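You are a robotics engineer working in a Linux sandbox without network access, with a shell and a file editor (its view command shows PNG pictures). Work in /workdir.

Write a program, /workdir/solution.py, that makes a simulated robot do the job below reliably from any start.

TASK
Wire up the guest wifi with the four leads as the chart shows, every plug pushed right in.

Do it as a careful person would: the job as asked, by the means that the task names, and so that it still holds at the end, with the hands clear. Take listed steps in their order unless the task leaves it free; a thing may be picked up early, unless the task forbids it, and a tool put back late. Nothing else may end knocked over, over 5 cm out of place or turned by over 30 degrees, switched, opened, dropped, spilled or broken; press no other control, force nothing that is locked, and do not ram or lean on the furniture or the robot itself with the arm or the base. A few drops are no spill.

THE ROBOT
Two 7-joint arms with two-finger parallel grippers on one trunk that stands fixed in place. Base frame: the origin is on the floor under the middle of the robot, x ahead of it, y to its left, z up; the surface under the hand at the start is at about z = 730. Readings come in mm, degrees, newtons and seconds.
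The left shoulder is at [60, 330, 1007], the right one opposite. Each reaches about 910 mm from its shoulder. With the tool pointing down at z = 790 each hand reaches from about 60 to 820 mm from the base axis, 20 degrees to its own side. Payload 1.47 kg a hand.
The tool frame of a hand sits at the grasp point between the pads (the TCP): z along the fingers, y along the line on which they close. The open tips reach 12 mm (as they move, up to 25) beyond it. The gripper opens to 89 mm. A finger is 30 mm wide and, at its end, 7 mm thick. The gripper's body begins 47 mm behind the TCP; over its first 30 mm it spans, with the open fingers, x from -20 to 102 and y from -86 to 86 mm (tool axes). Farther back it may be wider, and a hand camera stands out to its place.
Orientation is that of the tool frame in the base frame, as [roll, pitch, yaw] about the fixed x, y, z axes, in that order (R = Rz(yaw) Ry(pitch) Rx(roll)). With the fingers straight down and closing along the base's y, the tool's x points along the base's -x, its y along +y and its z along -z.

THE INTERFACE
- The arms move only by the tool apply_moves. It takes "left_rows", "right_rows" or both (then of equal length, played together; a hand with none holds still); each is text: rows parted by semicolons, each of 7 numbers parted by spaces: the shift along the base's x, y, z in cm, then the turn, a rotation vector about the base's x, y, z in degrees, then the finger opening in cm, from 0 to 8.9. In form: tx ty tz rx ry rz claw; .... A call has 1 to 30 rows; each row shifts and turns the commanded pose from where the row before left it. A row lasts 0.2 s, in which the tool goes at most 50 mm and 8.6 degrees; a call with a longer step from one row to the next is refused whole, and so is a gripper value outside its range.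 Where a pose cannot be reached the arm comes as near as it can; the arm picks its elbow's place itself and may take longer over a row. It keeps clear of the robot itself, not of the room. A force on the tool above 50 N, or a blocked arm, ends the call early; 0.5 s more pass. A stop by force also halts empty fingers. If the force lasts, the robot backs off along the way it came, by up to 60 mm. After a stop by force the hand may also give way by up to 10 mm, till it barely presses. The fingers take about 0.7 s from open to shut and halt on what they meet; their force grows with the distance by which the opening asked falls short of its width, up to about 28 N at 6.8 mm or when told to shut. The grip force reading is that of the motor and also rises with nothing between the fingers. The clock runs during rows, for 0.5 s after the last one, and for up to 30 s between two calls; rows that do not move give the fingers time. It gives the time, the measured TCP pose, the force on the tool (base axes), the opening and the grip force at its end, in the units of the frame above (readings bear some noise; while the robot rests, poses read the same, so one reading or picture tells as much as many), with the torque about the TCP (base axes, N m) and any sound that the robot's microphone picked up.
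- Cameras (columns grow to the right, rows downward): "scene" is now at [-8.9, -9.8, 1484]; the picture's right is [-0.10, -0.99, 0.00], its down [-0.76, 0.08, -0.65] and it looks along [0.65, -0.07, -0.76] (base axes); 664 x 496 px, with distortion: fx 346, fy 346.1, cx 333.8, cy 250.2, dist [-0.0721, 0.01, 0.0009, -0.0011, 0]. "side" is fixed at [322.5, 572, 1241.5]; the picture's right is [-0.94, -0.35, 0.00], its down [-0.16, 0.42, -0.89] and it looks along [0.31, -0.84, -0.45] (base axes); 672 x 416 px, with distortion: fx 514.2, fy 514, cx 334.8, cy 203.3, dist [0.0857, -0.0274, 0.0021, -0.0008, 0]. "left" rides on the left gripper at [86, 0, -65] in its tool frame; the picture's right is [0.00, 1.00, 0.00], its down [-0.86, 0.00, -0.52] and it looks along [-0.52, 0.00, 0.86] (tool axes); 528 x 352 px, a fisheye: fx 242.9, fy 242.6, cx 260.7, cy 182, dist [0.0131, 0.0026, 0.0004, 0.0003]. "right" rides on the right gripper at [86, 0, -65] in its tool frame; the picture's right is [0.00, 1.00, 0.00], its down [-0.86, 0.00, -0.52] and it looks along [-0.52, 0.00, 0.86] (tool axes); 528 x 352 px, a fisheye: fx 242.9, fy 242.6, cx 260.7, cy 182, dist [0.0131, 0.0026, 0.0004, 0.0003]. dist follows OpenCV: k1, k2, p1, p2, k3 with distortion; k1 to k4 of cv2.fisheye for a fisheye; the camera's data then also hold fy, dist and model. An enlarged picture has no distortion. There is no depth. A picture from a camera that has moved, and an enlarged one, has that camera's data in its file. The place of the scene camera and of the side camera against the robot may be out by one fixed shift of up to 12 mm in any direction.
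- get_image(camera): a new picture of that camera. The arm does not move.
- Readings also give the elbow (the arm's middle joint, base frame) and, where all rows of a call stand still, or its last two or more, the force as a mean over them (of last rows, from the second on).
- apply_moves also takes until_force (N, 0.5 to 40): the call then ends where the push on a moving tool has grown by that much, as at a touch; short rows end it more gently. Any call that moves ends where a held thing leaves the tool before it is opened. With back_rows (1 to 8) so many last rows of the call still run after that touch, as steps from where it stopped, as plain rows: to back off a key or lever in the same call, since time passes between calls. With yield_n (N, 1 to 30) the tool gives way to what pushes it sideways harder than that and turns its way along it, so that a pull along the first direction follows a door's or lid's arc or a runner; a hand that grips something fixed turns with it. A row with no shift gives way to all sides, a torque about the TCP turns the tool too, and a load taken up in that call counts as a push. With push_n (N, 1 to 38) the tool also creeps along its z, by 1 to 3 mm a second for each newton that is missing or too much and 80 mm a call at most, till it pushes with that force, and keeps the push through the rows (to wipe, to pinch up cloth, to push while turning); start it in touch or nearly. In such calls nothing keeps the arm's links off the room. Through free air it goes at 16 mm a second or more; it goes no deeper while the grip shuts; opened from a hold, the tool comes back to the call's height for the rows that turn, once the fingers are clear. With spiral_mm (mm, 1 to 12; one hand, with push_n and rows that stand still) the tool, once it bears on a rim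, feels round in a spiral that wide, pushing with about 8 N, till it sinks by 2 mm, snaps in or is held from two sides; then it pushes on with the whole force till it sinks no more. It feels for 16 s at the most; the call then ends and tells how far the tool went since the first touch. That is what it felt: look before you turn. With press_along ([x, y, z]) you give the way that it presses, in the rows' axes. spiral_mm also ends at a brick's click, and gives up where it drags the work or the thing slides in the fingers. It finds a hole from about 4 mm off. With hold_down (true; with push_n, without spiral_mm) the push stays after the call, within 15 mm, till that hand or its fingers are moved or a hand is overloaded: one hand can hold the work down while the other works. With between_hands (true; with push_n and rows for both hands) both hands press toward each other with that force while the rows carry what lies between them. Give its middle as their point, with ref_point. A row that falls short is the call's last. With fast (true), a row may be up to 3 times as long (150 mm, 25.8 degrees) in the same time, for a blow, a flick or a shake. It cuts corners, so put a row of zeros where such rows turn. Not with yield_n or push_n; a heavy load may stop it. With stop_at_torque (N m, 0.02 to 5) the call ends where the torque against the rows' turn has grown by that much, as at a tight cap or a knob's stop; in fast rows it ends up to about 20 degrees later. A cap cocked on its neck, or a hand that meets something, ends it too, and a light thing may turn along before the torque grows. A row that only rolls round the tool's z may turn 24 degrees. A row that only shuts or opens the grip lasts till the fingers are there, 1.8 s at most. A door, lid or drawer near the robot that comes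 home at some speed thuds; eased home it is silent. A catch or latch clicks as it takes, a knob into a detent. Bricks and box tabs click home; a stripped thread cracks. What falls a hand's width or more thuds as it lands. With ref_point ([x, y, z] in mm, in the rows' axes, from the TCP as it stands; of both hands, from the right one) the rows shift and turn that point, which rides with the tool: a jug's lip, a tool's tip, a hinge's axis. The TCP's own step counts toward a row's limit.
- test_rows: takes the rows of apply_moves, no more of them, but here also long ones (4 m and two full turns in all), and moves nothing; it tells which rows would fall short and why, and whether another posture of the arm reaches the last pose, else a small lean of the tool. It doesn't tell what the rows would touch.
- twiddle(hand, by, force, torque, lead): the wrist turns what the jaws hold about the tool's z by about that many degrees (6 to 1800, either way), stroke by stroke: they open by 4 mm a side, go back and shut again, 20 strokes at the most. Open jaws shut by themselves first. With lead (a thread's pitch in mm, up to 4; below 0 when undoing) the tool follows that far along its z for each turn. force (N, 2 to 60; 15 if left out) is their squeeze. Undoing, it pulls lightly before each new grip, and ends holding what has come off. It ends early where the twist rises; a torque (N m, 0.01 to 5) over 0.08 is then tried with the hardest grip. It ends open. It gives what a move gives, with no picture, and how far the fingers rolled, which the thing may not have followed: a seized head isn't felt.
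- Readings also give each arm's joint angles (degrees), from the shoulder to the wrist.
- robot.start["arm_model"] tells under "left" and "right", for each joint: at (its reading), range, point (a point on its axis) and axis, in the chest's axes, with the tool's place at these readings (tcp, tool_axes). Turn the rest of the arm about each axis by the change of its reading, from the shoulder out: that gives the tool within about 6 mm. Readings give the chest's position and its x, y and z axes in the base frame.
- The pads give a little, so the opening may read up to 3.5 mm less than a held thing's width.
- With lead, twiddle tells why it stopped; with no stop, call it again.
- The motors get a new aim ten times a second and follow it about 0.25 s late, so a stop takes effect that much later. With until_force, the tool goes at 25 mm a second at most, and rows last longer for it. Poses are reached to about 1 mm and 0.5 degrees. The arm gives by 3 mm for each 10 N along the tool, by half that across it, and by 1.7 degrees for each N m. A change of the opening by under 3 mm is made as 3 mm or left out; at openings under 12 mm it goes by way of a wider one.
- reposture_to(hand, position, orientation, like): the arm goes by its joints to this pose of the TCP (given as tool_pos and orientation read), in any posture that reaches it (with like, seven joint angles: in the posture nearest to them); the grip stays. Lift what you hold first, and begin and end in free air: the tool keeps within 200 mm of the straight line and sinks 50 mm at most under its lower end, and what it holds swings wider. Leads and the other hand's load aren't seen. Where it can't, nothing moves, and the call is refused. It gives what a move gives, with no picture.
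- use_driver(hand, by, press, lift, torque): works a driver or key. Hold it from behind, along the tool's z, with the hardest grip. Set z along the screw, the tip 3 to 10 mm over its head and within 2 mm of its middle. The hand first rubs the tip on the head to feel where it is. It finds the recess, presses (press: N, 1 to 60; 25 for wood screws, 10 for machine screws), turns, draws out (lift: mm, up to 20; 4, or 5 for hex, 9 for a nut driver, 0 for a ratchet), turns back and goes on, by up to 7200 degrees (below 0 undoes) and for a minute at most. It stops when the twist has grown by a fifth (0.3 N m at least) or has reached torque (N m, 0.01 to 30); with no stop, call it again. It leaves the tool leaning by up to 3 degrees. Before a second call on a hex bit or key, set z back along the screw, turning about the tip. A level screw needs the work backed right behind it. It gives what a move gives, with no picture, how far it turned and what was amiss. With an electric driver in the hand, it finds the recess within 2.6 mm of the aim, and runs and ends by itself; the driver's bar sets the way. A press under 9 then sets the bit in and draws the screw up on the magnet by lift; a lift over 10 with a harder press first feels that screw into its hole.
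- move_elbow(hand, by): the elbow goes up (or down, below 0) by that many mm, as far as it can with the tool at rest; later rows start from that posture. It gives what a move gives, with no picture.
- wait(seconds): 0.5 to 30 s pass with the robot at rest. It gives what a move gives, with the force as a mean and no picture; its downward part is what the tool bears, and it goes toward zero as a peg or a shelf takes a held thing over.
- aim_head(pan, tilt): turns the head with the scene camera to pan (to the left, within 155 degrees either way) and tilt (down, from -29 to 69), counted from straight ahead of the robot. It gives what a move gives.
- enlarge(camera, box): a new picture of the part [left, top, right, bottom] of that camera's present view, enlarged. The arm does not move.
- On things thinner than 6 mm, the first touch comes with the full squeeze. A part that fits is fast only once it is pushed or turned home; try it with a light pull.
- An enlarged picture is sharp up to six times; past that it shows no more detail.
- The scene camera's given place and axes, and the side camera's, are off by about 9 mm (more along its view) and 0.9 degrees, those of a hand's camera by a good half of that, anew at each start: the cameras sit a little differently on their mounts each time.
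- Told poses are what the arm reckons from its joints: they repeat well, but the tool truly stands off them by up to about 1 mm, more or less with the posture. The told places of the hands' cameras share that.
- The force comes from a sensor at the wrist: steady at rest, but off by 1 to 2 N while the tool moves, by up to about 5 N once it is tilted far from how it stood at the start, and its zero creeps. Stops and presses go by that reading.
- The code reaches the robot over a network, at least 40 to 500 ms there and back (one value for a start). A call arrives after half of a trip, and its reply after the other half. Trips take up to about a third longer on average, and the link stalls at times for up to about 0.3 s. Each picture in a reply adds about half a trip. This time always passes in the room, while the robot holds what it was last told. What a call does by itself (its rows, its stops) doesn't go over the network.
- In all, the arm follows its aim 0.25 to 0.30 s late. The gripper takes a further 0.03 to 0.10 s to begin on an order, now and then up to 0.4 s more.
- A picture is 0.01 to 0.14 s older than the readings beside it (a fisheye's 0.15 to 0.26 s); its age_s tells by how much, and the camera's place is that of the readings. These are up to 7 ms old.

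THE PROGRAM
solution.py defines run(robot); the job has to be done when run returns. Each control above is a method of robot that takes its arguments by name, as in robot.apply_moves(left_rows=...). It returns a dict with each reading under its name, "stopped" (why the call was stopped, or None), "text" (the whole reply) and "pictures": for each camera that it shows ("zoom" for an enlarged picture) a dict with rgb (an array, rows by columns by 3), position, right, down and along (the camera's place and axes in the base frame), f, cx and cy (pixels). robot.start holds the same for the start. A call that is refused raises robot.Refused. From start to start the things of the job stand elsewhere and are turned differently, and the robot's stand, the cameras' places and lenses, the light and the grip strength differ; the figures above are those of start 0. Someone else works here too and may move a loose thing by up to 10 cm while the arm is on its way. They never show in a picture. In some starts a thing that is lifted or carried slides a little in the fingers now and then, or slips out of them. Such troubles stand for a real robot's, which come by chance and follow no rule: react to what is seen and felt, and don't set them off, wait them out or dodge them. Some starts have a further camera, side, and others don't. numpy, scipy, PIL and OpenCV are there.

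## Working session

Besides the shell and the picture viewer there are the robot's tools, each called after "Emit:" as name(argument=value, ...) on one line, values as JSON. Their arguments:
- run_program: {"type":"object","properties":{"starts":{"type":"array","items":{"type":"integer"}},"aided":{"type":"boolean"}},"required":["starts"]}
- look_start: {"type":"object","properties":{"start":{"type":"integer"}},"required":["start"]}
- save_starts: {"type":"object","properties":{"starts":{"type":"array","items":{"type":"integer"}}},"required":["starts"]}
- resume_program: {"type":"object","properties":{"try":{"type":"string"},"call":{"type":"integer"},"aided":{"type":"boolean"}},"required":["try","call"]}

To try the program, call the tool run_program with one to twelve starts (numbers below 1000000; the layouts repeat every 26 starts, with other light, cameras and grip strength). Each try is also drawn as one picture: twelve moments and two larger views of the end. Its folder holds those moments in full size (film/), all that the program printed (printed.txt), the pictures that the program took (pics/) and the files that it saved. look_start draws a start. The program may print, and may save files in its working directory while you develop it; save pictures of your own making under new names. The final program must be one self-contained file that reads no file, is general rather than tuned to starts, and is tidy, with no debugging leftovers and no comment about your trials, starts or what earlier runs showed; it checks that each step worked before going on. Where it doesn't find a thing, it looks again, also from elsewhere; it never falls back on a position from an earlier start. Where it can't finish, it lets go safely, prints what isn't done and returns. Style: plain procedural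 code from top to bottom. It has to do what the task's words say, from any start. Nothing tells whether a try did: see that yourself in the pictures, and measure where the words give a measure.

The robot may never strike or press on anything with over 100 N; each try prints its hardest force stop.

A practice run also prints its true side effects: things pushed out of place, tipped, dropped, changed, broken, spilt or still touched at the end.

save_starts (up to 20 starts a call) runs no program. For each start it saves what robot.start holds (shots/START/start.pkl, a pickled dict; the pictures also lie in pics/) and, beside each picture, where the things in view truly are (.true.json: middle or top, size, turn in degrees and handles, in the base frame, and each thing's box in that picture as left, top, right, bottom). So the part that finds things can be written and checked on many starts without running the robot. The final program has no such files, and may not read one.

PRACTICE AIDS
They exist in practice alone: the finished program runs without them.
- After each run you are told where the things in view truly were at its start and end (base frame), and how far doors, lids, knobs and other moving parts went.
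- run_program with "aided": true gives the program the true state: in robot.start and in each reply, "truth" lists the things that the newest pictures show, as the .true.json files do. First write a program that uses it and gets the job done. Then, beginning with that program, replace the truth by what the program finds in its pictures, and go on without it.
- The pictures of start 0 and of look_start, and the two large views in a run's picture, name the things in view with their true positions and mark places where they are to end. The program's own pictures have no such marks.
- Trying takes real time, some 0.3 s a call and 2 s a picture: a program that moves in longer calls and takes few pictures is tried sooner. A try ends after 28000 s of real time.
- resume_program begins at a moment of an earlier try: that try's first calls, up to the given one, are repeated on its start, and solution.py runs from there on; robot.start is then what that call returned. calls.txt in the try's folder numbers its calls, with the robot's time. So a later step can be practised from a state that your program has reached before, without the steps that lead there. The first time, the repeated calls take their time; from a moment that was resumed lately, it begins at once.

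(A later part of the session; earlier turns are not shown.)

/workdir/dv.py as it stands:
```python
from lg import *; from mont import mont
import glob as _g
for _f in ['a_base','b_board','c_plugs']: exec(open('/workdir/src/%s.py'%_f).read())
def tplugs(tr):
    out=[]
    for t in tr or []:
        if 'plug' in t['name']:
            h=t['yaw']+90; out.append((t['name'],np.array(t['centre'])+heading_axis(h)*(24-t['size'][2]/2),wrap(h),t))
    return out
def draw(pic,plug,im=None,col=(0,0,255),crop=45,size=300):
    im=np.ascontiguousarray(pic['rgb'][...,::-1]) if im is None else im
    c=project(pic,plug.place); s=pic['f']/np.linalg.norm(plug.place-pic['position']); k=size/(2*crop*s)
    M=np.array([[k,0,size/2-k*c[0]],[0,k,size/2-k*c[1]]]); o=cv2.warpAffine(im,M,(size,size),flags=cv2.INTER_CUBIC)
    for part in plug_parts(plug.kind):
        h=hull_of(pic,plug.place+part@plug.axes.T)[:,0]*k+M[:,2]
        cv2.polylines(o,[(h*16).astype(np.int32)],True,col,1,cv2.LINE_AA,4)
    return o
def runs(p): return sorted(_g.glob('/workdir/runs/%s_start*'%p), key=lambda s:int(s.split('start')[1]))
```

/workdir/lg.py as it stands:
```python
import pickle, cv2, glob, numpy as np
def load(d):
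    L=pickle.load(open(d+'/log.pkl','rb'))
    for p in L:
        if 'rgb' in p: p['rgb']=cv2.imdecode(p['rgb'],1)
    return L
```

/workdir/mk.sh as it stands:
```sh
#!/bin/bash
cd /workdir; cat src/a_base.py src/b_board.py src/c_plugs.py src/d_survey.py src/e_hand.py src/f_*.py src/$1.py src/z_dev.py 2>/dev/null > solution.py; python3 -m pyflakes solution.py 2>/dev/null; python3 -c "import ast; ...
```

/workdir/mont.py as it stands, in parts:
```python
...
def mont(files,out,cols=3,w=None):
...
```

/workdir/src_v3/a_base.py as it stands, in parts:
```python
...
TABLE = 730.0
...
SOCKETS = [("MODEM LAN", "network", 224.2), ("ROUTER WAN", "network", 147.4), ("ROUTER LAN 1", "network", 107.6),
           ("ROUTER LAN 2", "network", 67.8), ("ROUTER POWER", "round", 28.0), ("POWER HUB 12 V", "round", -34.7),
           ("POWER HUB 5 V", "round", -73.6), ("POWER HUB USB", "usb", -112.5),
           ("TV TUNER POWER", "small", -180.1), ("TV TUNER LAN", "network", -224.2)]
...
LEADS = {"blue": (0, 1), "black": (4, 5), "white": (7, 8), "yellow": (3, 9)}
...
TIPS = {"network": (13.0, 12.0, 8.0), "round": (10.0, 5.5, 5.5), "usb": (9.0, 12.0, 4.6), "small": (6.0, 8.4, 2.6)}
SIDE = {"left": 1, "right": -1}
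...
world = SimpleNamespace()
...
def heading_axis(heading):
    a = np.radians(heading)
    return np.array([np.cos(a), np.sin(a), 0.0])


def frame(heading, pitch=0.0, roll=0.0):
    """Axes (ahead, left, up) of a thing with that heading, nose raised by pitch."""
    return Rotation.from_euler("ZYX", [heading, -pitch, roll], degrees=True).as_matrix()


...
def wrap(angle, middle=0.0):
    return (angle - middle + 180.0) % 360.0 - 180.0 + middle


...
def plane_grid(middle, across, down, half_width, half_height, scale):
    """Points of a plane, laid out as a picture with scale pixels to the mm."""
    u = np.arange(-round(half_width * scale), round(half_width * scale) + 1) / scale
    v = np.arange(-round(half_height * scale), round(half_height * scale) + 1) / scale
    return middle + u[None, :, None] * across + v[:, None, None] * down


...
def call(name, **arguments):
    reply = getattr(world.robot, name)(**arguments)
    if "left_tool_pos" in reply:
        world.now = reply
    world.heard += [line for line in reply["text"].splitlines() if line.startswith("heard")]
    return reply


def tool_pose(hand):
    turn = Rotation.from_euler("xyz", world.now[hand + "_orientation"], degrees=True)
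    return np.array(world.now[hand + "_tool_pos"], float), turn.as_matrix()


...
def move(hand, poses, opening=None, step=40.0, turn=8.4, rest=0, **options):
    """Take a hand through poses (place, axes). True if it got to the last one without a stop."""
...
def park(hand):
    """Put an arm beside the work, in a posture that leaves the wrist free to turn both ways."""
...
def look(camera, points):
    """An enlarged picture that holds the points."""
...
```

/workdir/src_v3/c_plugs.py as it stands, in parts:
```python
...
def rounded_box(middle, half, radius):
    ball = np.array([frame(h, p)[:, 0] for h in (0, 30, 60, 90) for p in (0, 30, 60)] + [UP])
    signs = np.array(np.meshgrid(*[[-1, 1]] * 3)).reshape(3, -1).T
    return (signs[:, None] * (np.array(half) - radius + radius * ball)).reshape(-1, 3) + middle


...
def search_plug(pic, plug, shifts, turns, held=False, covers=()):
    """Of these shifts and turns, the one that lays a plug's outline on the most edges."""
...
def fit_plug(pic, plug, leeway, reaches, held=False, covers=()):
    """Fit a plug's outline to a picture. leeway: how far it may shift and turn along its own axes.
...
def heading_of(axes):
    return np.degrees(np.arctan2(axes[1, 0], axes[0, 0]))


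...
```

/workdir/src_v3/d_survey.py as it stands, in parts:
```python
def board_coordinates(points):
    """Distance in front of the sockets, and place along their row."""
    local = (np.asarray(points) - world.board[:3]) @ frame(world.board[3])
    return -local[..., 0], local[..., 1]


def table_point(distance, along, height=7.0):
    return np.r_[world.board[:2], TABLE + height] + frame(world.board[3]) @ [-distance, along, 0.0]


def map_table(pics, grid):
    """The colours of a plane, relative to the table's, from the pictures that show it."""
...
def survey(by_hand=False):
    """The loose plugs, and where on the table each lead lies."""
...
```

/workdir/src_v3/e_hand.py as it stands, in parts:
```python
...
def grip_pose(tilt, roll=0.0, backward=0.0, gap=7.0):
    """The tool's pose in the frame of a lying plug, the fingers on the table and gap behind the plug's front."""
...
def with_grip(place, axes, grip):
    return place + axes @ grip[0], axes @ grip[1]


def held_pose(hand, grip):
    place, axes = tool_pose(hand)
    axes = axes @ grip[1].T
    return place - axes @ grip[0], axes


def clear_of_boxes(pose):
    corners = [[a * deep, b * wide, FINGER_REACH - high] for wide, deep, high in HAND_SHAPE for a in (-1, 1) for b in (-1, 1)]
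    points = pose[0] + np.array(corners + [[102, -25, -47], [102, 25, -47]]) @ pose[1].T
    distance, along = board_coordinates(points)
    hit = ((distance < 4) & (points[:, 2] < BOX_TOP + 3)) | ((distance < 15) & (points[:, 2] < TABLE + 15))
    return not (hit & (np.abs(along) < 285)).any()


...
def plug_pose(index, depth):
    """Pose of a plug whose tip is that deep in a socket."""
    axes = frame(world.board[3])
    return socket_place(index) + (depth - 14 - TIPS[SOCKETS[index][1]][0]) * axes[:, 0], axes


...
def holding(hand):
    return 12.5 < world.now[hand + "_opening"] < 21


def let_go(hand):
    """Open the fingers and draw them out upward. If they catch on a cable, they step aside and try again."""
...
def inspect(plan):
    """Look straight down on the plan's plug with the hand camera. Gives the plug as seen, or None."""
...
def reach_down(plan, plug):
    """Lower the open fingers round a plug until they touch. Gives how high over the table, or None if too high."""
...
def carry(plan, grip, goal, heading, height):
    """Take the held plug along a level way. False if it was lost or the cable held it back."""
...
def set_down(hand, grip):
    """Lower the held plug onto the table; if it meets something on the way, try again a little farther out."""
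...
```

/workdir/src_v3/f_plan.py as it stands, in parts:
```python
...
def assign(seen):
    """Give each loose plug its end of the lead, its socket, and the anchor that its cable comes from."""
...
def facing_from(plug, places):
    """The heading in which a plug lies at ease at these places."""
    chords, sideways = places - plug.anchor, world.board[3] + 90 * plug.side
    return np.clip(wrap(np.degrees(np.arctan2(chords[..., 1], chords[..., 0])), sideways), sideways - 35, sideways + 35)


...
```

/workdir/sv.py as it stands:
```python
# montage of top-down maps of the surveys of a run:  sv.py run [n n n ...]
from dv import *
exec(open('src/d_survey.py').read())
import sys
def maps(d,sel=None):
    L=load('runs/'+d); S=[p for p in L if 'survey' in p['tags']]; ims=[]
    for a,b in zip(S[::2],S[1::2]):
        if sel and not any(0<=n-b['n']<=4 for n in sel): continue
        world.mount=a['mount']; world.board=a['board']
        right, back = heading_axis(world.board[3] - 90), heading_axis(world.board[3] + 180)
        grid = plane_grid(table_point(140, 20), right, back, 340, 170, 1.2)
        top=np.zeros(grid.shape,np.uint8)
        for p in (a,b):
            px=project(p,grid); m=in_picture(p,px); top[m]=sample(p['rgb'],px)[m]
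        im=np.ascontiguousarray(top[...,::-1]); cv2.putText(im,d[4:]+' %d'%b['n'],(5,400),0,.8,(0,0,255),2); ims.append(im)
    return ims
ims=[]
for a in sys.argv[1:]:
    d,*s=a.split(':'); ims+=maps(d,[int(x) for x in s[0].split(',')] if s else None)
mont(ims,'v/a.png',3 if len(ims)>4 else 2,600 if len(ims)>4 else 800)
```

View /workdir/v/a.png

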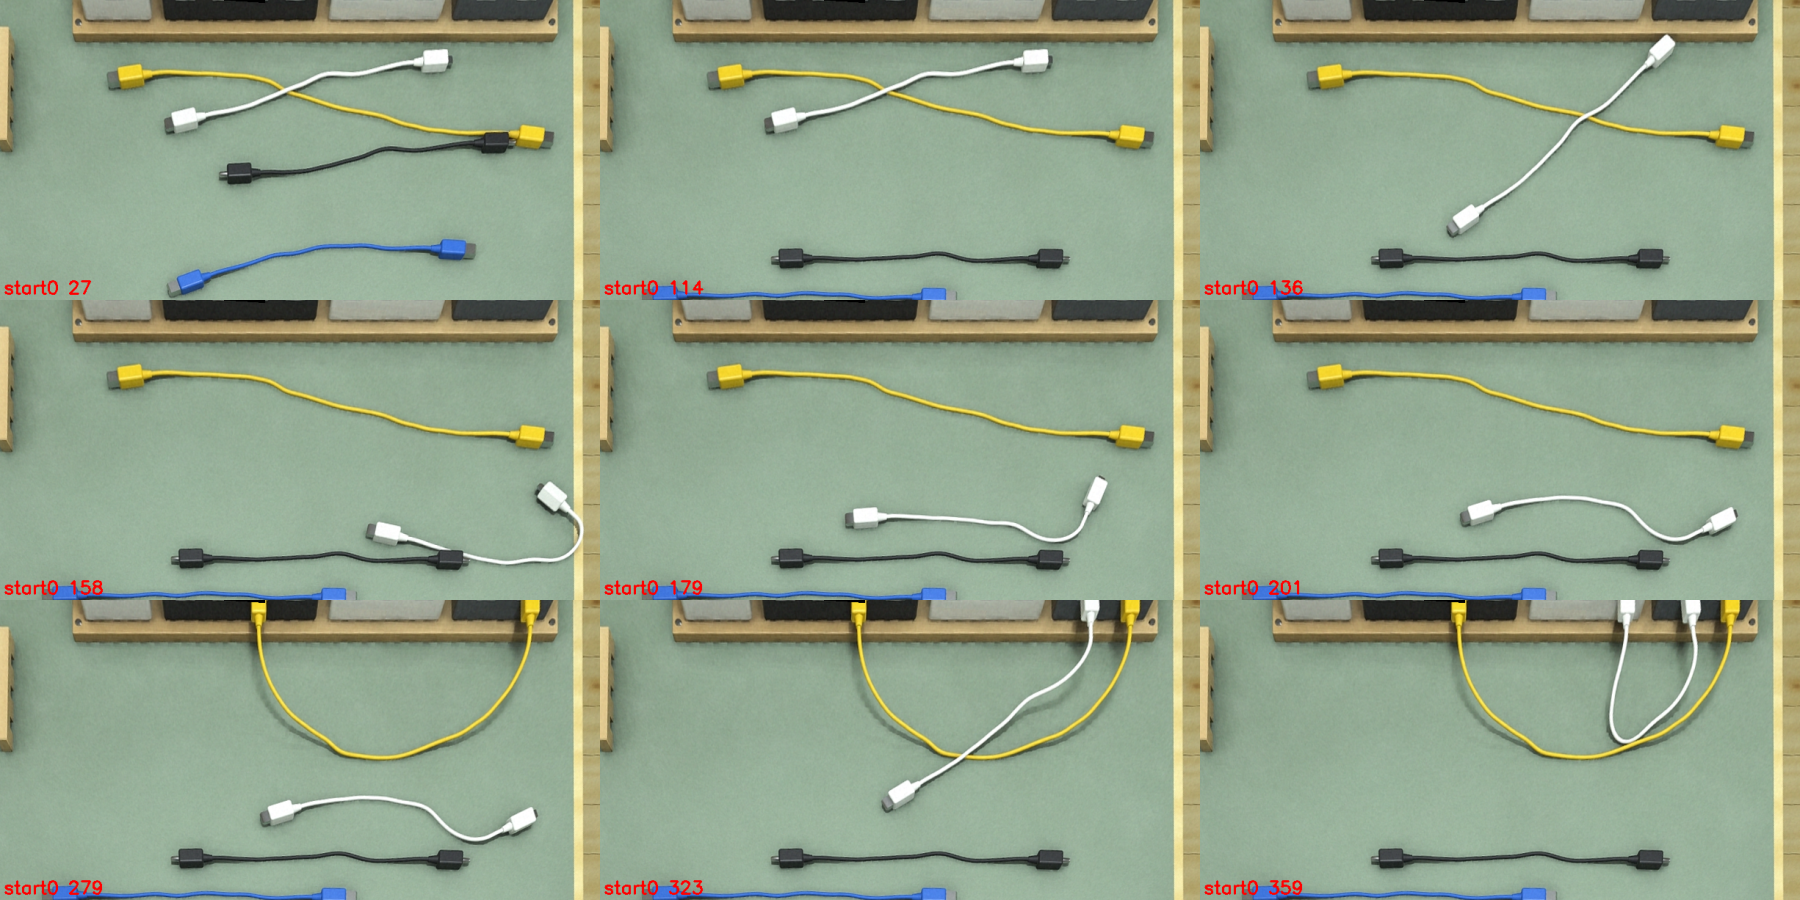

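```bash
cd /workdir && grep -h "carried False\|NOTE" runs/016_start*/notes.txt | cut -c1-170; grep -h "carried True" runs/016_start*/notes.txt | awk '{print $(NF-7)}' | sort | uniq -c; python3 sm.py 016 22,24 | cut -c1-130 | grep -v "insert.*in(" ; python3 sv.py 016_start1:157,177,197,237
```

```text
168 388 carried False stopped in row 2 (left hand): the held thing left the tool; the comman [0.1 -0.5 0.1] 0.00 (-12.00 33.70 20.30 110.40 -26.70 27.80 118.40)
188 434 carried False stopped in row 6 (right hand): the held thing left the tool; the comma [-0.4 0.7 -0.2] 0.00 (15.30 20.40 -6.10 123.90 -6.20 16.30 107.60)
189 354 carried False stopped in row 3 (right hand): the held thing left the tool; the comma [0.3 -0.8 0.2] 0.00 (9.20 29.20 -7.60 110.00 2.90 29.20 99.00)
188 355 carried False stopped in row 2 (right hand): the held thing left the tool; the comma [1.0 0.1 0.5] 0.00 (6.90 30.40 -5.20 114.90 5.40 15.00 88.70)
254 456 NOTE hooked [0.0 -0.4 0.2]
      2 14.00
     14 15.90
     87 16.00
     41 16.10
      1 16.30
      2 16.40
      1 16.50
      2 17.30
      2 17.50
      1 17.60
      1 17.70
      1 18.00
== runs/016_start22
28 r5 aside @138,-54 h-88 t0 r0 ->310,-150 insp0.67 T0 c16.0 dn0
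50 l4 aside @191,118 h64 t0 r0 ->310,144 insp0.28 T0 c16.0 dn-0
71 l1 aside @194,-17 h-99 t0 r0 ->265,-19 insp0.72 T0 c16.0 dn0
93 l0 aside @109,243 h60 t0 r0 ->265,280 T0 c16.0 dn0
115 r8 aside @142,-238 h-100 t0 r0 ->220,-235 insp0.63 T0 c16.0 dn0
135 r7 aside @100,33 h65 t0 r0 ->220,59 insp0.26 T0 c16.0 dn-0
156 l3 aside @49,262 h88 t0 r-20 ->120,224 insp0.73 T-0 c18.0 dn0
178 r9 aside @54,-223 h-91 t0 r12 ->120,-235 T-0 c17.5 NOTCARRIED
198 l3 aside @119,224 h102 t0 r0 ->120,224 T1 c16.0 dn0
220 l3 aside @119,225 h99 t0 r0 ->120,224 T0 c16.0 dn0
242 l3 tug @119,224 h96 t0 r0 ->154,125 T0 c3.2
262 r9 tug @51,-242 h-55 t15 r0 ->128,-6 T0 c2.0
282 l3 aside @173,234 h84 t0 r0 ->120,224 T0 c16.0 dn0
302 r9 aside @47,-220 h-59 t0 r20 ->120,-235 T-0 c18.0 dn0
  last 632 1062 SURVEY 22 ()
== runs/016_start24
28 l0 aside @248,108 h100 t0 r0 ->310,280 T0 c16.0 dn0
48 r1 aside @232,-12 h-75 t0 r0 ->310,-19 insp0.69 T0 c16.0 dn1
70 r8 aside @175,-89 h-95 t0 r0 ->265,-235 insp0.73 T0 c16.0 dn1
91 r7 aside @179,44 h66 t0 r0 ->265,59 insp0.33 T0 c16.0 dn1
112 r5 aside @86,-145 h-102 t0 r0 ->220,-150 insp0.54 T0 c16.0 dn0
134 r4 aside @57,92 h53 t15 r0 ->220,144 insp0.56 T3 c16.0 dn-0
156 l3 aside @83,242 h87 t0 r0 ->120,224 insp0.72 T0 c16.0 dn0
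177 r9 aside @38,-224 h-85 t0 r20 ->120,-235 insp0.71 T-0 c17.7 NOTCARRIED
197 l3 aside @121,225 h102 t0 r0 ->120,224 T0 c16.0 dn1
217 l3 aside @121,225 h100 t0 r0 ->120,224 BLOCKED
229 r3 tug @121,225 h99 t0 r-12 ->152,127 T-0 c0.9
247 r9 tug @37,-226 h-72 t0 r12 ->117,30 T-0 c0.0
305 r9 aside @37,-226 h-85 t0 r20 ->220,-235 insp0.73 T-1 c17.7 dn0
327 l3 aside @121,212 h86 t0 r0 ->220,224 insp0.73 T0 c16.0 dn1
  last 616 1035 SURVEY 22 ()
```

View /workdir/v/a.png

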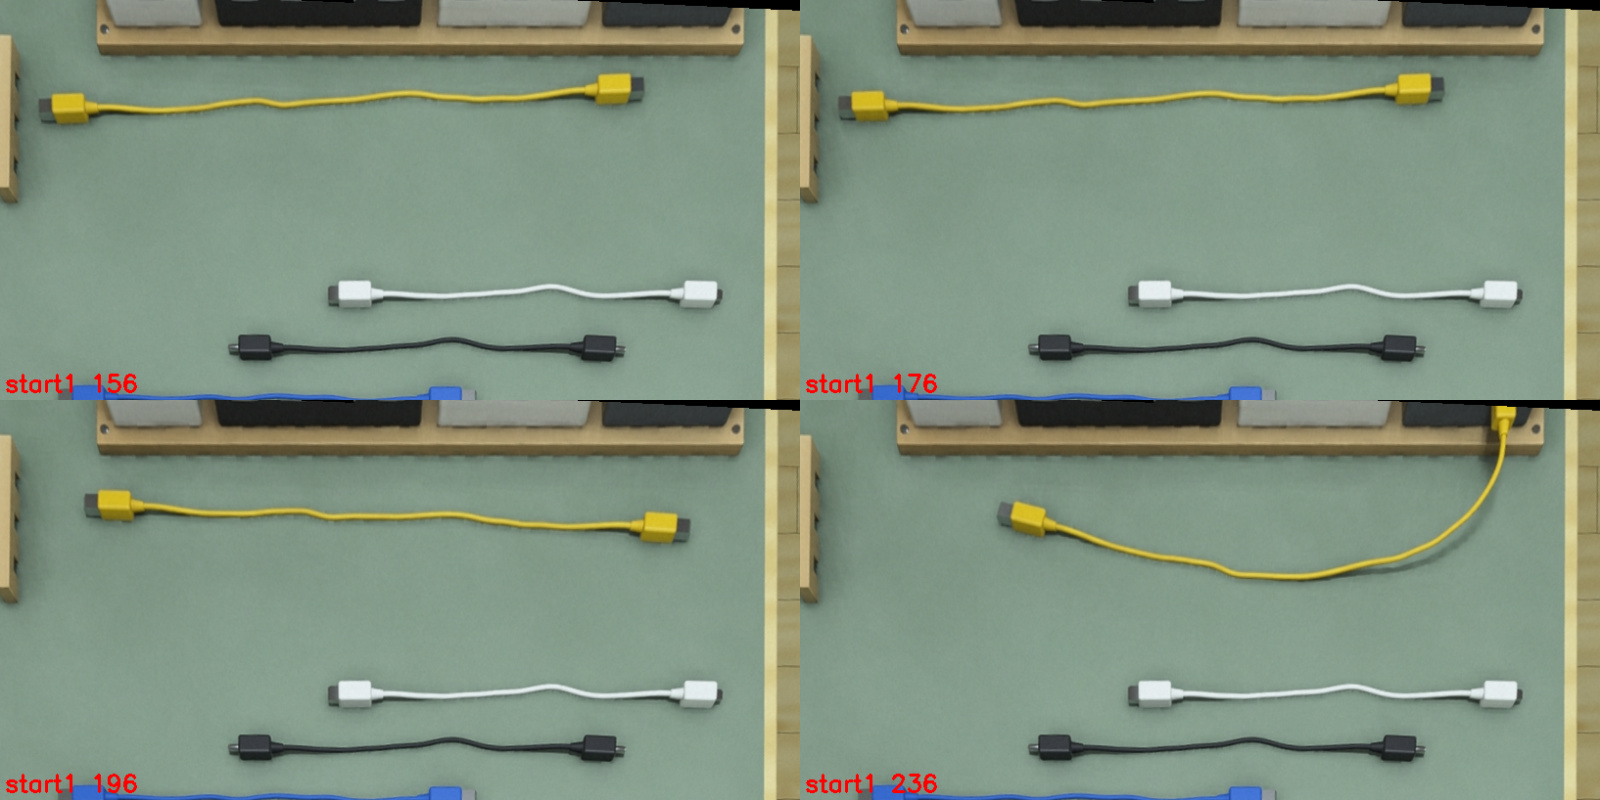

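```bash
cd /workdir && cat src/m_x1.py | head -30; sed -n 155,170p runs/016_start1/calls.txt | cut -c1-160; grep -h " board " runs/016_start1/notes.txt runs/016_start22/notes.txt runs/016_start24/notes.txt
```

```text
def side_view(index):
    s = socket_place(index)
    return look("left", s + rounded_box([-12, 0, 0], [24, 10, 16], 1))


def push_in(hand, grip, index):
    length = TIPS[SOCKETS[index][1]][0]
    mouth, axes = plug_pose(index, 0)
    axs = tool_axes(112, -46); eye = socket_place(index) - 215 * frame(-68, -13)[:, 0] + [-8, 0, 0]
    pose = (eye - axs @ [86.0, 0.0, -65.0], axs)
    swing("left", (pose[0] + [0, 60, 100], axs), 112, 89.0)
    note("side", move("left", [pose], step=10, rest=2), world.now["text"].split("\n")[-1])
    front = with_grip(*plug_pose(index, -5), grip)
    move(hand, [front], rest=2)
    settle(hand, front)
    move(hand, [], rest=3)
    zero, heard = force(hand), len(world.heard)
    for k in range(20):
        felt = (force(hand) - zero) @ axes
        place, turn = held_pose(hand, grip)
        off = (place - mouth) @ axes
        note("push", off, felt, (world.aim[hand][0] - tool_pose(hand)[0]) @ axes, Rotation.from_matrix(turn).as_rotvec(degrees=True), world.heard[heard:])
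        if k % 2 == 0: side_view(index)
        if any("snap" in line for line in world.heard[heard:]):
            side_view(index)
            return True
        if -felt[0] > 30 or off[0] > length + 5:
            break
155 359.9 s enlarge
156 360.6 s enlarge
157 361.9 s test_rows
158 365.7 s apply_moves
159 366.2 s enlarge
160 368.9 s apply_moves
161 373.7 s apply_moves
162 375.2 s apply_moves
163 376.6 s apply_moves
164 378.6 s apply_moves
165 381.9 s apply_moves
166 383.6 s apply_moves
167 385.7 s apply_moves
168 387.5 s apply_moves
169 389.4 s apply_moves
170 391.4 s apply_moves
24 49 board [714.1 -42.9 775.9 0.0] cost 4.80 132 {'left': [1.4, -1.6, -3.3, -0.0, 0.4, 0.4], 'right': [-2.1, -1.6, -4.1, -0.1, 0.2, -0.2], 'scene': [-2.9, -2.3, 5.7, 0.4, -0.1, -0.3]}
24 36 board [714.2 -92.6 776.0 0.1] cost 11.20 132 {'left': [-3.6, -0.4, -1.6, 0.1, 0.2, -0.2], 'right': [-2.4, 4.9, 4.2, -0.2, 0.1, 0.3], 'scene': [-2.5, 0.6, -2.2, -0.1, 0.4, -0.0]}
24 37 board [713.5 -93.7 775.9 -0.1] cost 7.10 134 {'left': [-3.1, 2.6, 0.2, 0.3, -0.5, -0.2], 'right': [0.1, -2.0, -2.1, 0.3, 0.2, 0.3], 'scene': [-6.5, 5.3, -10.2, -0.9, 0.2, -0.2]}
```

```bash
cd /workdir && cat > src/r_resume.py <<'E'

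def restore(robot, board, mount):
    world.robot, world.now, world.heard = robot, robot.start, []
    call("wait", seconds=0.5)
    world.aim = {hand: tool_pose(hand) for hand in SIDE}
    world.opening = {hand: world.now[hand + "_opening"] for hand in SIDE}
    world.mount = {k: np.array(v) for k, v in mount.items()}
    world.board = np.array(board)
    world.views = {}
    for hand in SIDE:
        view = world.views[hand] = dict(call("get_image", camera=hand)["pictures"][hand], camera=hand)
        place, axes = tool_pose(hand)
        view["position"] = (view["position"] - place) @ axes
        for key in ("right", "down", "along"):
            view[key] = view[key] @ axes
    world.views["scene"] = dict(call("get_image", camera="scene")["pictures"]["scene"], camera="scene")
    world.seated, world.on_side, world.tries, world.right_way = set(), set(), Counter(), Counter()
    world.miss = {hand: np.zeros(2) for hand in SIDE}
E
cat > st.py <<'E'
from lg import *; import sys
L=load('runs/'+sys.argv[1]); p=L[-1]
print("STATE = (%s, %s)"%(np.round(p['board'],3).tolist(),{k:np.round(v,3).tolist() for k,v in p['mount'].items()}))
E
(cat src/r_resume.py; python3 st.py 016_start1; cat <<'E'

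def run(robot):
    restore(robot, *STATE)
    k = 0
    for rep in range(2):
      for roll in (12, 20):
        for raised, height, shut in ((0.8, 25, 0), (0.8, 7.8, 0), (3.5 if roll == 12 else 2.0, 25, 0), (0.8, 25, 14.0)):
            loose = assign(survey())
            plug = next(p for p in loose if p.index == 9)
            k += 1
            heading = wrap(heading_of(plug.axes), -90)
            spot = table_point(140, -235) if board_coordinates(plug.place)[0] < 100 else table_point(70, -190)
            plan = SimpleNamespace(hand="right", plug=plug, heading=heading, tilt=0, roll=roll, backward=0, tumble=0, grip=grip_pose(0, roll, 0, 2.0), spot=(spot, -90))
            if not clear_of_boxes(with_grip(plug.place, frame(heading), plan.grip)):
                plan.roll = 20; plan.grip = grip_pose(0, 20, 0, 2.0)
            plug = inspect(plan)
            plan.heading = wrap(heading_of(plug.axes), plan.heading)
            hand, place, axes = plan.hand, np.r_[plug.place[:2], TABLE + 7], frame(plan.heading)
            low, tool = with_grip(place, axes, plan.grip)
            h = reach_down(plan, plug)
            if h is not None:
                move(hand, [(np.r_[world.aim[hand][0][:2], low[2] + max(h, 0) + raised], tool)], rest=2)
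                move(hand, [], shut, rest=4)
                w0 = world.now[hand + "_opening"]
                grip = ((tool_pose(hand)[0] - place) @ axes, plan.grip[1])
                ok = carry(plan, grip, *plan.spot, TABLE + height)
                print(plan.roll, raised, height, shut, "h %.1f" % h, w0, ok, world.now[hand + "_opening"], (world.now["stopped"] or "")[:50])
                if holding(hand): set_down(hand, grip)
            let_go(hand)
            park(hand)
E
) > src/m_x2.py && ./mk.sh m_x2
```

```text
(no output)
```

Emit:
resume_program(try="016_start1", call=156, aided=true)

```text
start 1: the program ran to its end; ended at 1095 s after 316 calls; force stops 0; side effects: none; picture: runs/017_start1/film.png
truly, at the start (base frame, mm): blue lead middle [496.0, -37.0, 733.0]; blue network plug middle [488.0, 116.0, 737.0], turned 3.0 degrees; blue network plug middle [503.0, -191.0, 737.0], turned -174.0 degrees; black lead middle [548.0, 35.0, 733.0]; black round plug middle [588.0, 176.0, 737.0], turned -20.0 degrees; black round plug middle [520.0, -109.0, 737.0], turned 173.0 degrees; white lead middle [601.0, -81.0, 733.0]; white usb plug middle [602.0, 66.0, 737.0], turned -1.0 degrees; white small usb plug middle [598.0, -226.0, 737.0], turned 179.0 degrees; yellow lead middle [662.0, 27.0, 733.0]; yellow network plug middle [652.0, 260.0, 737.0], turned 2.0 degrees; yellow network plug middle [669.0, -207.0, 737.0], turned -178.0 degrees; short pale slat middle [640.0, 311.0, 740.0], turned -1.0 degrees; short red slat middle [650.0, 357.0, 740.0], turned 0.0 degrees
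truly, at the end (base frame, mm): blue lead middle [407.0, 90.0, 733.0]; blue network plug middle [406.0, 244.0, 737.0], turned 1.0 degrees; blue network plug middle [405.0, -63.0, 737.0], turned -180.0 degrees; black lead middle [452.0, -46.0, 733.0]; black round plug middle [449.0, 100.0, 737.0], turned 0.0 degrees; black round plug middle [448.0, -193.0, 737.0], turned 177.0 degrees; white lead middle [497.0, -132.0, 733.0]; white usb plug middle [494.0, 15.0, 737.0], turned 0.0 degrees; white small usb plug middle [494.0, -277.0, 737.0], turned 178.0 degrees; yellow lead middle [627.0, -5.0, 733.0]; yellow network plug middle [673.0, 217.0, 737.0], turned -26.0 degrees; yellow network plug middle [645.0, -235.0, 737.0], turned -176.0 degrees; short red slat middle [528.0, 520.0, 740.0], turned -90.0 degrees; short pale slat middle [645.0, 403.0, 740.0], turned 1.0 degrees; short red slat middle [650.0, 357.0, 740.0], turned 0.0 degrees; short pale slat middle [640.0, 311.0, 740.0], turned -1.0 degrees
20 0.8 25 0 h -0.5 18.0 False 0.0 stopped in row 6 (right hand): the held thing left
12 0.8 7.8 0 h -0.3 17.6 True 17.6 
12 3.5 25 0 h -0.4 16.7 True 16.7 
12 0.8 25 14.0 h -0.4 17.6 True 17.6 
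20 0.8 25 0 h -0.7 17.6 True 17.6 
20 0.8 7.8 0 h -0.8 17.6 True 17.6 
20 2.0 25 0 h -0.6 17.6 True 17.6 
20 0.8 25 14.0 h -0.6 18.0 True 18.0 
12 0.8 25 0 h -0.5 17.6 True 17.3 
12 0.8 7.8 0 h -0.5 17.6 True 17.6 
12 3.5 25 0 h -0.2 17.3 True 17.3 
12 0.8 25 14.0 h -0.5 17.6 True 17.6 
20 0.8 25 0 h -0.6 18.0 True 18.0 
20 0.8 7.8 0 h -0.6 18.0 True 18.0 
20 2.0 25 0 h -0.6 17.6 True 17.6 
20 0.8 25 14.0 h -0.8 17.6 True 17.6
```

```bash
cd /workdir && cat > mkx3.sh <<'EE'
#!/bin/bash
# mkx3.sh run 'cases' raised12 raised20 height shut
(cat src/r_resume.py; python3 st.py $1; cat <<E

def run(robot):
    restore(robot, *STATE)
    for hand, index, roll, spot in $2:
            raised, height, shut = ($3 if abs(roll) == 12 else $4), $5, $6
            loose = assign(survey())
            plug = next(p for p in loose if p.index == index)
            heading = wrap(heading_of(plug.axes), 90 * plug.side)
            spot = table_point(*spot)
            plan = SimpleNamespace(hand=hand, plug=plug, heading=heading, tilt=0, roll=roll, backward=0, tumble=0, grip=grip_pose(0, roll, 0, 2.0), spot=(spot, facing_from(plug, spot)))
            plug = inspect(plan)
            plan.heading = wrap(heading_of(plug.axes), plan.heading)
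            hand, place, axes = plan.hand, np.r_[plug.place[:2], TABLE + 7], frame(plan.heading)
            low, tool = with_grip(place, axes, plan.grip)
            h = reach_down(plan, plug)
            if h is not None:
                move(hand, [(np.r_[world.aim[hand][0][:2], low[2] + max(h, 0) + raised], tool)], rest=2)
                move(hand, [], shut, rest=4)
                w0 = world.now[hand + "_opening"]
                grip = ((tool_pose(hand)[0] - place) @ axes, plan.grip[1])
                pic = look(hand, plug.place + rounded_box(0, [34, 30, 10], 1) @ axes.T)
                ok = carry(plan, grip, *plan.spot, TABLE + height)
                pic = look(hand, held_pose(hand, grip)[0] + rounded_box(0, [34, 30, 10], 1) @ axes.T)
                print(plan.roll, raised, height, shut, "h %.1f" % h, w0, ok, world.now[hand + "_opening"], (world.now["stopped"] or "")[:50])
                if holding(hand): set_down(hand, grip)
            let_go(hand)
            park(hand)
E
) > src/m_x3.py && ./mk.sh m_x3
EE
chmod +x mkx3.sh; ./mkx3.sh 016_start1 '[("left",3,-12,(120,224)),("right",9,20,(120,-235))]' 0.8 0.8 7.8 0
```

```text
(no output)
```

Emit:
resume_program(try="016_start1", call=156)

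```text
start 1: the program ran to its end; ended at 459 s after 47 calls; force stops 0; side effects: none; picture: runs/018_start1/film.png
truly, at the start (base frame, mm): blue lead middle [496.0, -37.0, 733.0]; blue network plug middle [488.0, 116.0, 737.0], turned 3.0 degrees; blue network plug middle [503.0, -191.0, 737.0], turned -174.0 degrees; black lead middle [548.0, 35.0, 733.0]; black round plug middle [588.0, 176.0, 737.0], turned -20.0 degrees; black round plug middle [520.0, -109.0, 737.0], turned 173.0 degrees; white lead middle [601.0, -81.0, 733.0]; white usb plug middle [602.0, 66.0, 737.0], turned -1.0 degrees; white small usb plug middle [598.0, -226.0, 737.0], turned 179.0 degrees; yellow lead middle [662.0, 27.0, 733.0]; yellow network plug middle [652.0, 260.0, 737.0], turned 2.0 degrees; yellow network plug middle [669.0, -207.0, 737.0], turned -178.0 degrees; short pale slat middle [640.0, 311.0, 740.0], turned -1.0 degrees; short red slat middle [650.0, 357.0, 740.0], turned 0.0 degrees
truly, at the end (base frame, mm): blue lead middle [407.0, 90.0, 733.0]; blue network plug middle [406.0, 244.0, 737.0], turned 1.0 degrees; blue network plug middle [405.0, -63.0, 737.0], turned -180.0 degrees; black lead middle [452.0, -46.0, 733.0]; black round plug middle [449.0, 100.0, 737.0], turned 0.0 degrees; black round plug middle [448.0, -193.0, 737.0], turned 177.0 degrees; white lead middle [497.0, -132.0, 733.0]; white usb plug middle [494.0, 15.0, 737.0], turned 0.0 degrees; white small usb plug middle [494.0, -277.0, 737.0], turned 178.0 degrees; yellow lead middle [613.0, -48.0, 733.0]; yellow network plug middle [594.0, 182.0, 737.0], turned 15.0 degrees; yellow network plug middle [594.0, -279.0, 737.0], turned 180.0 degrees; short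 red slat middle [528.0, 520.0, 740.0], turned -90.0 degrees; short pale slat middle [645.0, 403.0, 740.0], turned 1.0 degrees; short red slat middle [650.0, 357.0, 740.0], turned 0.0 degrees; short pale slat middle [640.0, 311.0, 740.0], turned -1.0 degrees
-12 0.8 7.8 0 h -0.2 17.6 True 17.6 
20 0.8 7.8 0 h -0.5 18.0 True 18.0
```

```bash
cd /workdir && ./mkx3.sh 016_start22 '[("right",9,12,(120,-235))]' 0.8 0.8 7.8 0
```

```text
(no output)
```

Emit:
resume_program(try="016_start22", call=177)

```text
start 22: the program ran to its end; ended at 369 s after 26 calls; force stops 0; side effects: none; picture: runs/019_start22/film.png
truly, at the start (base frame, mm): blue lead middle [559.0, 37.0, 733.0]; blue network plug middle [617.0, 179.0, 737.0], turned -25.0 degrees; blue network plug middle [518.0, -111.0, 737.0], turned 170.0 degrees; black lead middle [563.0, -1.0, 735.0]; black round plug middle [551.0, 145.0, 737.0], turned 0.0 degrees; black round plug middle [576.0, -147.0, 737.0], turned -178.0 degrees; white lead middle [595.0, -186.0, 733.0]; white usb plug middle [618.0, -41.0, 737.0], turned -9.0 degrees; white small usb plug middle [570.0, -329.0, 737.0], turned 171.0 degrees; yellow lead middle [665.0, -63.0, 733.0]; yellow network plug middle [666.0, 171.0, 737.0], turned -1.0 degrees; yellow network plug middle [660.0, -296.0, 737.0], turned 179.0 degrees; short pale slat middle [640.0, 261.0, 740.0], turned -1.0 degrees; short red slat middle [650.0, 307.0, 740.0], turned 0.0 degrees; short pale slat middle [645.0, 353.0, 740.0], turned 1.0 degrees; short red slat middle [528.0, 470.0, 740.0], turned -90.0 degrees
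truly, at the end (base frame, mm): blue lead middle [451.0, 34.0, 733.0]; blue network plug middle [450.0, 187.0, 737.0], turned 1.0 degrees; blue network plug middle [446.0, -120.0, 737.0], turned 178.0 degrees; black lead middle [407.0, -97.0, 733.0]; black round plug middle [405.0, 49.0, 737.0], turned 0.0 degrees; black round plug middle [403.0, -244.0, 737.0], turned 178.0 degrees; white lead middle [496.0, -180.0, 733.0]; white usb plug middle [494.0, -34.0, 737.0], turned 0.0 degrees; white small usb plug middle [494.0, -325.0, 737.0], turned 179.0 degrees; yellow lead middle [614.0, -97.0, 733.0]; yellow network plug middle [594.0, 133.0, 737.0], turned 14.0 degrees; yellow network plug middle [594.0, -328.0, 737.0], turned 178.0 degrees; short red slat middle [528.0, 470.0, 740.0], turned -90.0 degrees; short pale slat middle [645.0, 353.0, 740.0], turned 1.0 degrees; pot stand frame middle [650.0, 490.0, 740.0], turned -90.0 degrees; short red slat middle [650.0, 307.0, 740.0], turned 0.0 degrees
12 0.8 7.8 0 h -0.2 17.5 True 17.2
```

```bash
cd /workdir && ./mkx3.sh 016_start24 '[("right",9,20,(120,-235))]' 0.8 0.8 7.8 0
```

```text
(no output)
```

Emit:
resume_program(try="016_start24", call=176)

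```text
start 24: the program ran to its end; ended at 370 s after 26 calls; force stops 0; side effects: none; picture: runs/020_start24/film.png
truly, at the start (base frame, mm): blue lead middle [495.0, -134.0, 733.0]; blue network plug middle [465.0, 17.0, 737.0], turned 11.0 degrees; blue network plug middle [522.0, -285.0, 737.0], turned -169.0 degrees; black lead middle [652.0, -94.0, 735.0]; black round plug middle [678.0, 50.0, 737.0], turned -9.0 degrees; black round plug middle [628.0, -239.0, 737.0], turned 176.0 degrees; white lead middle [556.0, -37.0, 733.0]; white usb plug middle [570.0, 109.0, 737.0], turned -6.0 degrees; white small usb plug middle [538.0, -181.0, 737.0], turned 174.0 degrees; yellow lead middle [654.0, -78.0, 733.0]; yellow network plug middle [632.0, 152.0, 737.0], turned -4.0 degrees; yellow network plug middle [675.0, -309.0, 737.0], turned 179.0 degrees; short pale slat middle [640.0, 261.0, 740.0], turned -1.0 degrees; short red slat middle [650.0, 307.0, 740.0], turned 0.0 degrees; short pale slat middle [645.0, 353.0, 740.0], turned 1.0 degrees
truly, at the end (base frame, mm): blue lead middle [407.0, 39.0, 733.0]; blue network plug middle [405.0, 192.0, 737.0], turned 2.0 degrees; blue network plug middle [403.0, -114.0, 737.0], turned 180.0 degrees; black lead middle [495.0, -96.0, 733.0]; black round plug middle [494.0, 50.0, 737.0], turned 0.0 degrees; black round plug middle [490.0, -243.0, 737.0], turned 178.0 degrees; white lead middle [450.0, -180.0, 733.0]; white usb plug middle [448.0, -34.0, 737.0], turned 0.0 degrees; white small usb plug middle [448.0, -325.0, 737.0], turned 179.0 degrees; yellow lead middle [611.0, -99.0, 733.0]; yellow network plug middle [594.0, 132.0, 737.0], turned 13.0 degrees; yellow network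 plug middle [593.0, -331.0, 737.0], turned 179.0 degrees; short red slat middle [528.0, 470.0, 740.0], turned -90.0 degrees; short pale slat middle [645.0, 353.0, 740.0], turned 1.0 degrees; pot stand frame middle [650.0, 490.0, 740.0], turned -90.0 degrees; short red slat middle [650.0, 307.0, 740.0], turned 0.0 degrees
20 0.8 7.8 0 h -0.4 17.7 True 17.7
```

```bash
cd /workdir && cat > t8.py <<'E'
from dv import *
import pickle,sys
for d in runs(sys.argv[1]):
    L=pickle.load(open(d+'/log.pkl','rb')); out=[]
    prev=None
    for p in L:
        if not p['truth']: continue
        cur={}
        for t in p['truth']: cur.setdefault(t['name'],[]).append(np.array(t['centre']))
        if prev is not None and ('inspect' in p['tags'] or 'find_board' in p['tags'] or prevtags.count('find_board')):
            for k,v in cur.items():
                if k in prev and len(prev[k])>=len(v) and ('plug' not in k or len(prev[k])==2 or 'usb' in k) and 'slat' not in k:
                    for c in v:
                        m=min(np.linalg.norm(c-o) for o in prev[k])
                        if m>6: out.append((p['n'],k,round(m)))
        prev=dict(prev or {}) if 'find_board' in p['tags'] else {}
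        for k,v in cur.items():
            if len(v)>=len(prev.get(k,[])): prev[k]=v
        prevtags=p['tags']
    # in hand offsets
    ih=[]
    for p in L:
        if 'see_in_hand' in p['tags'] and p['truth']:
            pl,ax=p['tool'][p['camera']]; g=p['note']['grip']; ax=ax@g[1].T; pl=pl-ax@g[0]
            c=[(np.linalg.norm(q[1]-pl),q) for q in tplugs(p['truth']) if p['note']['lead'] in q[0]]
            if c:
                q=min(c,key=lambda x:x[0])[1]; ih.append(np.r_[(q[1]-pl)@ax,q[3]['tilt']-90])
    ih=np.array(ih); dd=ih[1::2]-ih[::2] if len(ih)%2==0 else ih
    print(d[5:],out,'inhand max',np.abs(ih).max(0).round(1),'change',np.abs(dd).max(0).round(1))
E
python3 t8.py 016
```

```text
dir/runs/016_start0 [] inhand max [1.5 1.5 1.  4. ] change [1.9 3.  0.7 4. ]
dir/runs/016_start1 [] inhand max [1.2 0.9 0.4 0. ] change [1.1 1.6 0.5 0. ]
dir/runs/016_start2 [] inhand max [1.9 2.1 0.7 0. ] change [2.1 2.4 0.7 0. ]
dir/runs/016_start4 [] inhand max [2.4 2.3 0.9 0. ] change [4.6 3.5 0.8 0. ]
dir/runs/016_start5 [] inhand max [1.7 1.1 0.5 0. ] change [0.9 1.3 0.5 0. ]
dir/runs/016_start7 [] inhand max [2.6 1.2 1.2 2. ] change [1.5 1.5 1.1 2. ]
dir/runs/016_start10 [] inhand max [2.2 0.8 0.4 0. ] change [1.  1.2 0.4 0. ]
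dir/runs/016_start15 [] inhand max [1.3 0.8 0.5 0. ] change [1.1 1.2 0.5 0. ]
dir/runs/016_start22 [] inhand max [0.9 1.  1.1 4. ] change [0.7 0.9 1.1 4. ]
dir/runs/016_start24 [] inhand max [1.6 0.8 1.5 3. ] change [1.  0.9 0.7 3. ]
```

```bash
cd /workdir && cat > t9.py <<'E'
from dv import *
exec(open('src/d_survey.py').read()); exec(open('src/e_hand.py').read())
import sys
LEAD={i:l for l in LEADS for i in LEADS[l]}
res={i:[] for i in LEAD}; ims=[]
for d in runs('016'):
    L=load(d); P=[(p,L[k+1]) for k,p in enumerate(L) if p['tags']==['look'] and p['camera']=='scene']
    for p,q in (P[3],P[-5],P[-1]):
        world.mount=p['mount']; world.board=p['board']
        map_table([q],plane_grid(table_point(200,-100),heading_axis(90),heading_axis(0),100,100,.2)); p['mat']=q['mat']
        for i,l in LEAD.items():
            place,axes=plug_pose(i,TIPS[SOCKETS[i][1]][0])
            there=any(np.linalg.norm(t[1]-place)<6 for t in tplugs(p['truth']))
            plug=SimpleNamespace(lead=l,kind=SOCKETS[i][1],place=place,axes=axes)
            near=search_plug(p,plug,np.arange(-12,2.1,1)[:,None]*[1.,0,0],[np.zeros(3)])
            f,share=fit_plug(p,near,[3,.7,.1,.5,.5,1],[2,1.5])
            res[i].append((there,(f.place-place)@axes[:,0],share))
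            if p is P[-1][0] and len(ims)<24: ims.append(draw(p,f,crop=35,size=200))
for i,r in res.items():
    r=np.array(r); a=r[r[:,0]==1]; b=r[r[:,0]==0]
    print(i,'in: depth %.1f..%.1f share %.2f..%.2f'%(a[:,1].min(),a[:,1].max(),a[:,2].min(),a[:,2].max()),' out: share max %.2f'%(b[:,2].max()), 'of those near: %.2f'%max([0]+list(b[b[:,1]>-2.5][:,2])))
mont(ims,'v/a.png',8)
E
python3 t9.py
```

```text
0 in: depth -0.2..1.1 share 0.82..0.94  out: share max 0.11 of those near: 0.11
1 in: depth -0.3..0.8 share 0.59..0.87  out: share max 0.09 of those near: 0.09
4 in: depth -0.2..0.6 share 0.39..0.56  out: share max 0.14 of those near: 0.12
5 in: depth -0.7..0.6 share 0.66..0.90  out: share max 0.09 of those near: 0.09
7 in: depth -0.3..1.1 share 0.68..0.98  out: share max 0.12 of those near: 0.00
8 in: depth -0.7..0.5 share 0.84..0.96  out: share max 0.12 of those near: 0.00
3 in: depth -2.0..0.6 share 0.62..0.81  out: share max 0.09 of those near: 0.09
9 in: depth -2.4..0.1 share 0.54..0.82  out: share max 0.00 of those near: 0.00
```

View /workdir/v/a.png

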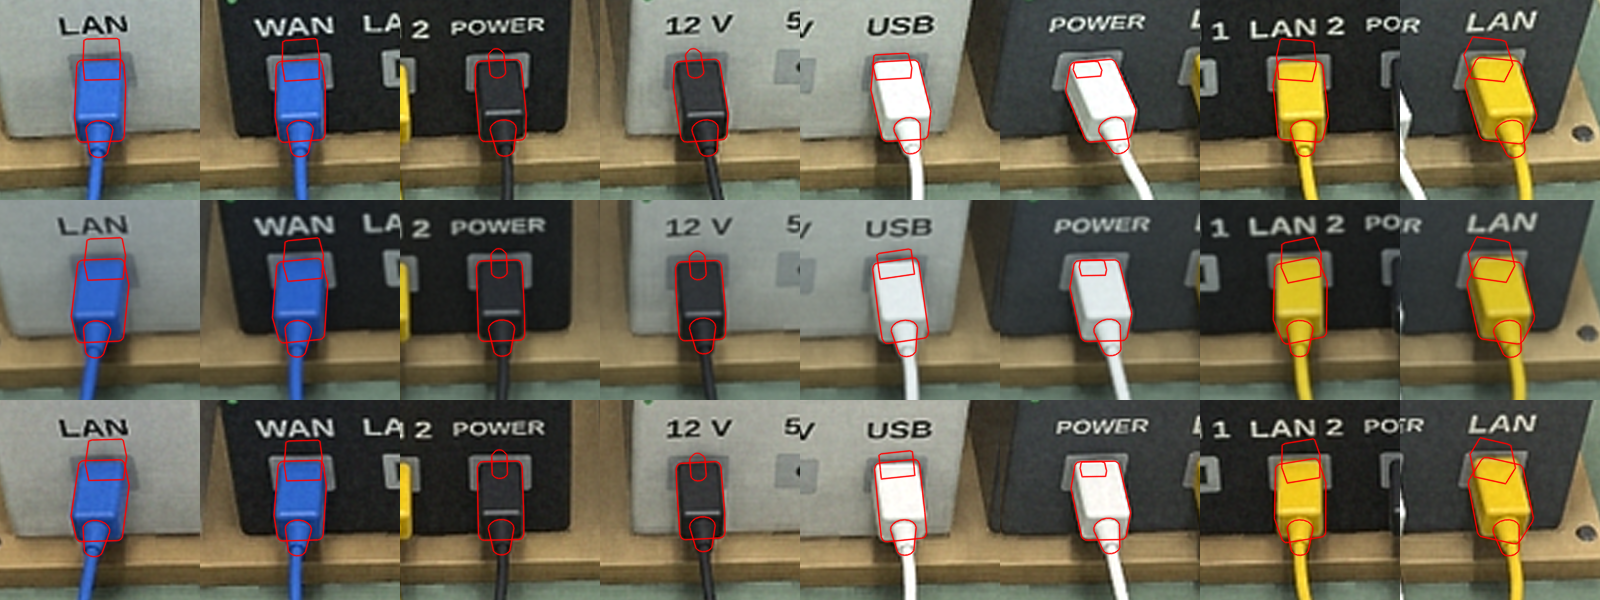

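```bash
cd /workdir && sed -e 's/            res\[i\].append/            f,_=fit_plug(p,SimpleNamespace(**dict(vars(f),lead=None)),[3,.7,.1,.5,.5,1],[2,1.5])\n            res[i].append/' t9.py > t9b.py && python3 t9b.py && sed -e 's/^LEAD=/_lc=lead_contrast\ndef lead_contrast(pic,lead,sigma):\n    if lead!="yellow": return _lc(pic,lead,sigma)\n    r,g,b=np.moveaxis(pic["rgb"]\/pic["mat"],-1,0)\n    return blur((r-b)\/(r+b+0.3)+np.minimum(g-b,1.0)*0.6,sigma)\nLEAD=/' t9.py > t9c.py && python3 t9c.py | tail -2
```

```text
0 in: depth 0.1..1.2 share 0.82..0.94  out: share max 0.11 of those near: 0.11
1 in: depth 0.1..1.2 share 0.59..0.87  out: share max 0.09 of those near: 0.09
4 in: depth 0.2..1.2 share 0.39..0.56  out: share max 0.14 of those near: 0.12
5 in: depth -0.8..0.6 share 0.66..0.90  out: share max 0.09 of those near: 0.09
7 in: depth -0.3..1.1 share 0.68..0.98  out: share max 0.12 of those near: 0.00
8 in: depth -0.9..0.4 share 0.84..0.96  out: share max 0.12 of those near: 0.00
3 in: depth -0.5..2.2 share 0.62..0.81  out: share max 0.09 of those near: 0.09
9 in: depth -1.4..1.0 share 0.54..0.82  out: share max 0.00 of those near: 0.00
3 in: depth -2.0..0.6 share 0.62..0.81  out: share max 0.09 of those near: 0.09
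9 in: depth -2.4..0.1 share 0.54..0.82  out: share max 0.00 of those near: 0.00
```

```bash
cd /workdir && python3 - <<'E'
import re,glob,numpy as np
for d in sorted(glob.glob('runs/01[456]_start*/notes.txt')):
    F=[];J=[];prev=None;hard=0;done=False
    for l in open(d):
        w=l.split()
        if len(w)<3: continue
        if w[2]=='push':
            v=[[float(x) for x in g.split()] for g in re.findall(r'\[([-\d. ]*?)\]',l)]
            if 'snap' in l and not done and prev: F.append(round(hard)); J.append(round(v[0][0]-prev[0][0],1)); done=True
            hard=max(hard,-v[1][0]); prev=v
        if w[2]=='PRESS': prev=None;hard=0;done=False
    print(d[5:16],F,'jump',min(J),max(J))
E
ls shots | tr '\n' ' '; ls
```

```text
014_start0/ [27, 25, 14, 10, 21, 15, 23] jump 1.6 4.2
014_start1/ [19, 12, 15, 17, 16, 18] jump 1.3 3.9
014_start10 [16, 22, 15, 15, 12, 13] jump 1.5 4.2
014_start3/ [16, 16, 26, 10, 10, 10, 12, 25] jump 1.4 4.8
014_start4/ [10, 11, 16, 11, 13, 23, 26] jump 1.5 4.2
014_start5/ [24, 21, 26, 14, 17, 16] jump 1.9 6.3
014_start6/ [23, 19, 24, 16, 14, 15, 20, 16] jump 1.4 4.2
014_start8/ [15, 14, 16, 13, 13, 14, 19, 26] jump 1.5 4.1
014_start9/ [18, 24, 10, 20, 15, 13, 16] jump 1.2 4.0
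0 1 10 11 12 13 14 15 16 17 18 19 2 20 21 22 23 24 25 26 27 28 29 3 30 31 32 33 34 35 36 37 38 39 4 5 6 7 8 9 ba.py
devlib.py
dv.py
e1.py
e2.py
e3.py
e4.py
e5.py
geo.py
lg.py
mk.sh
mkx3.sh
mont.py
nv.py
pics
pushes.py
runs
shots
sm.py
solution.py
src
src_v2
src_v3
st.py
start0
sv.py
t1.py
t2.py
t3.py
t4.py
t5.py
t6.py
t7.py
t8.py
t9.py
t9b.py
t9c.py
vTraceback (most recent call last):
  File "<stdin>", line 12, in <module>
ValueError: min() iterable argument is empty
```

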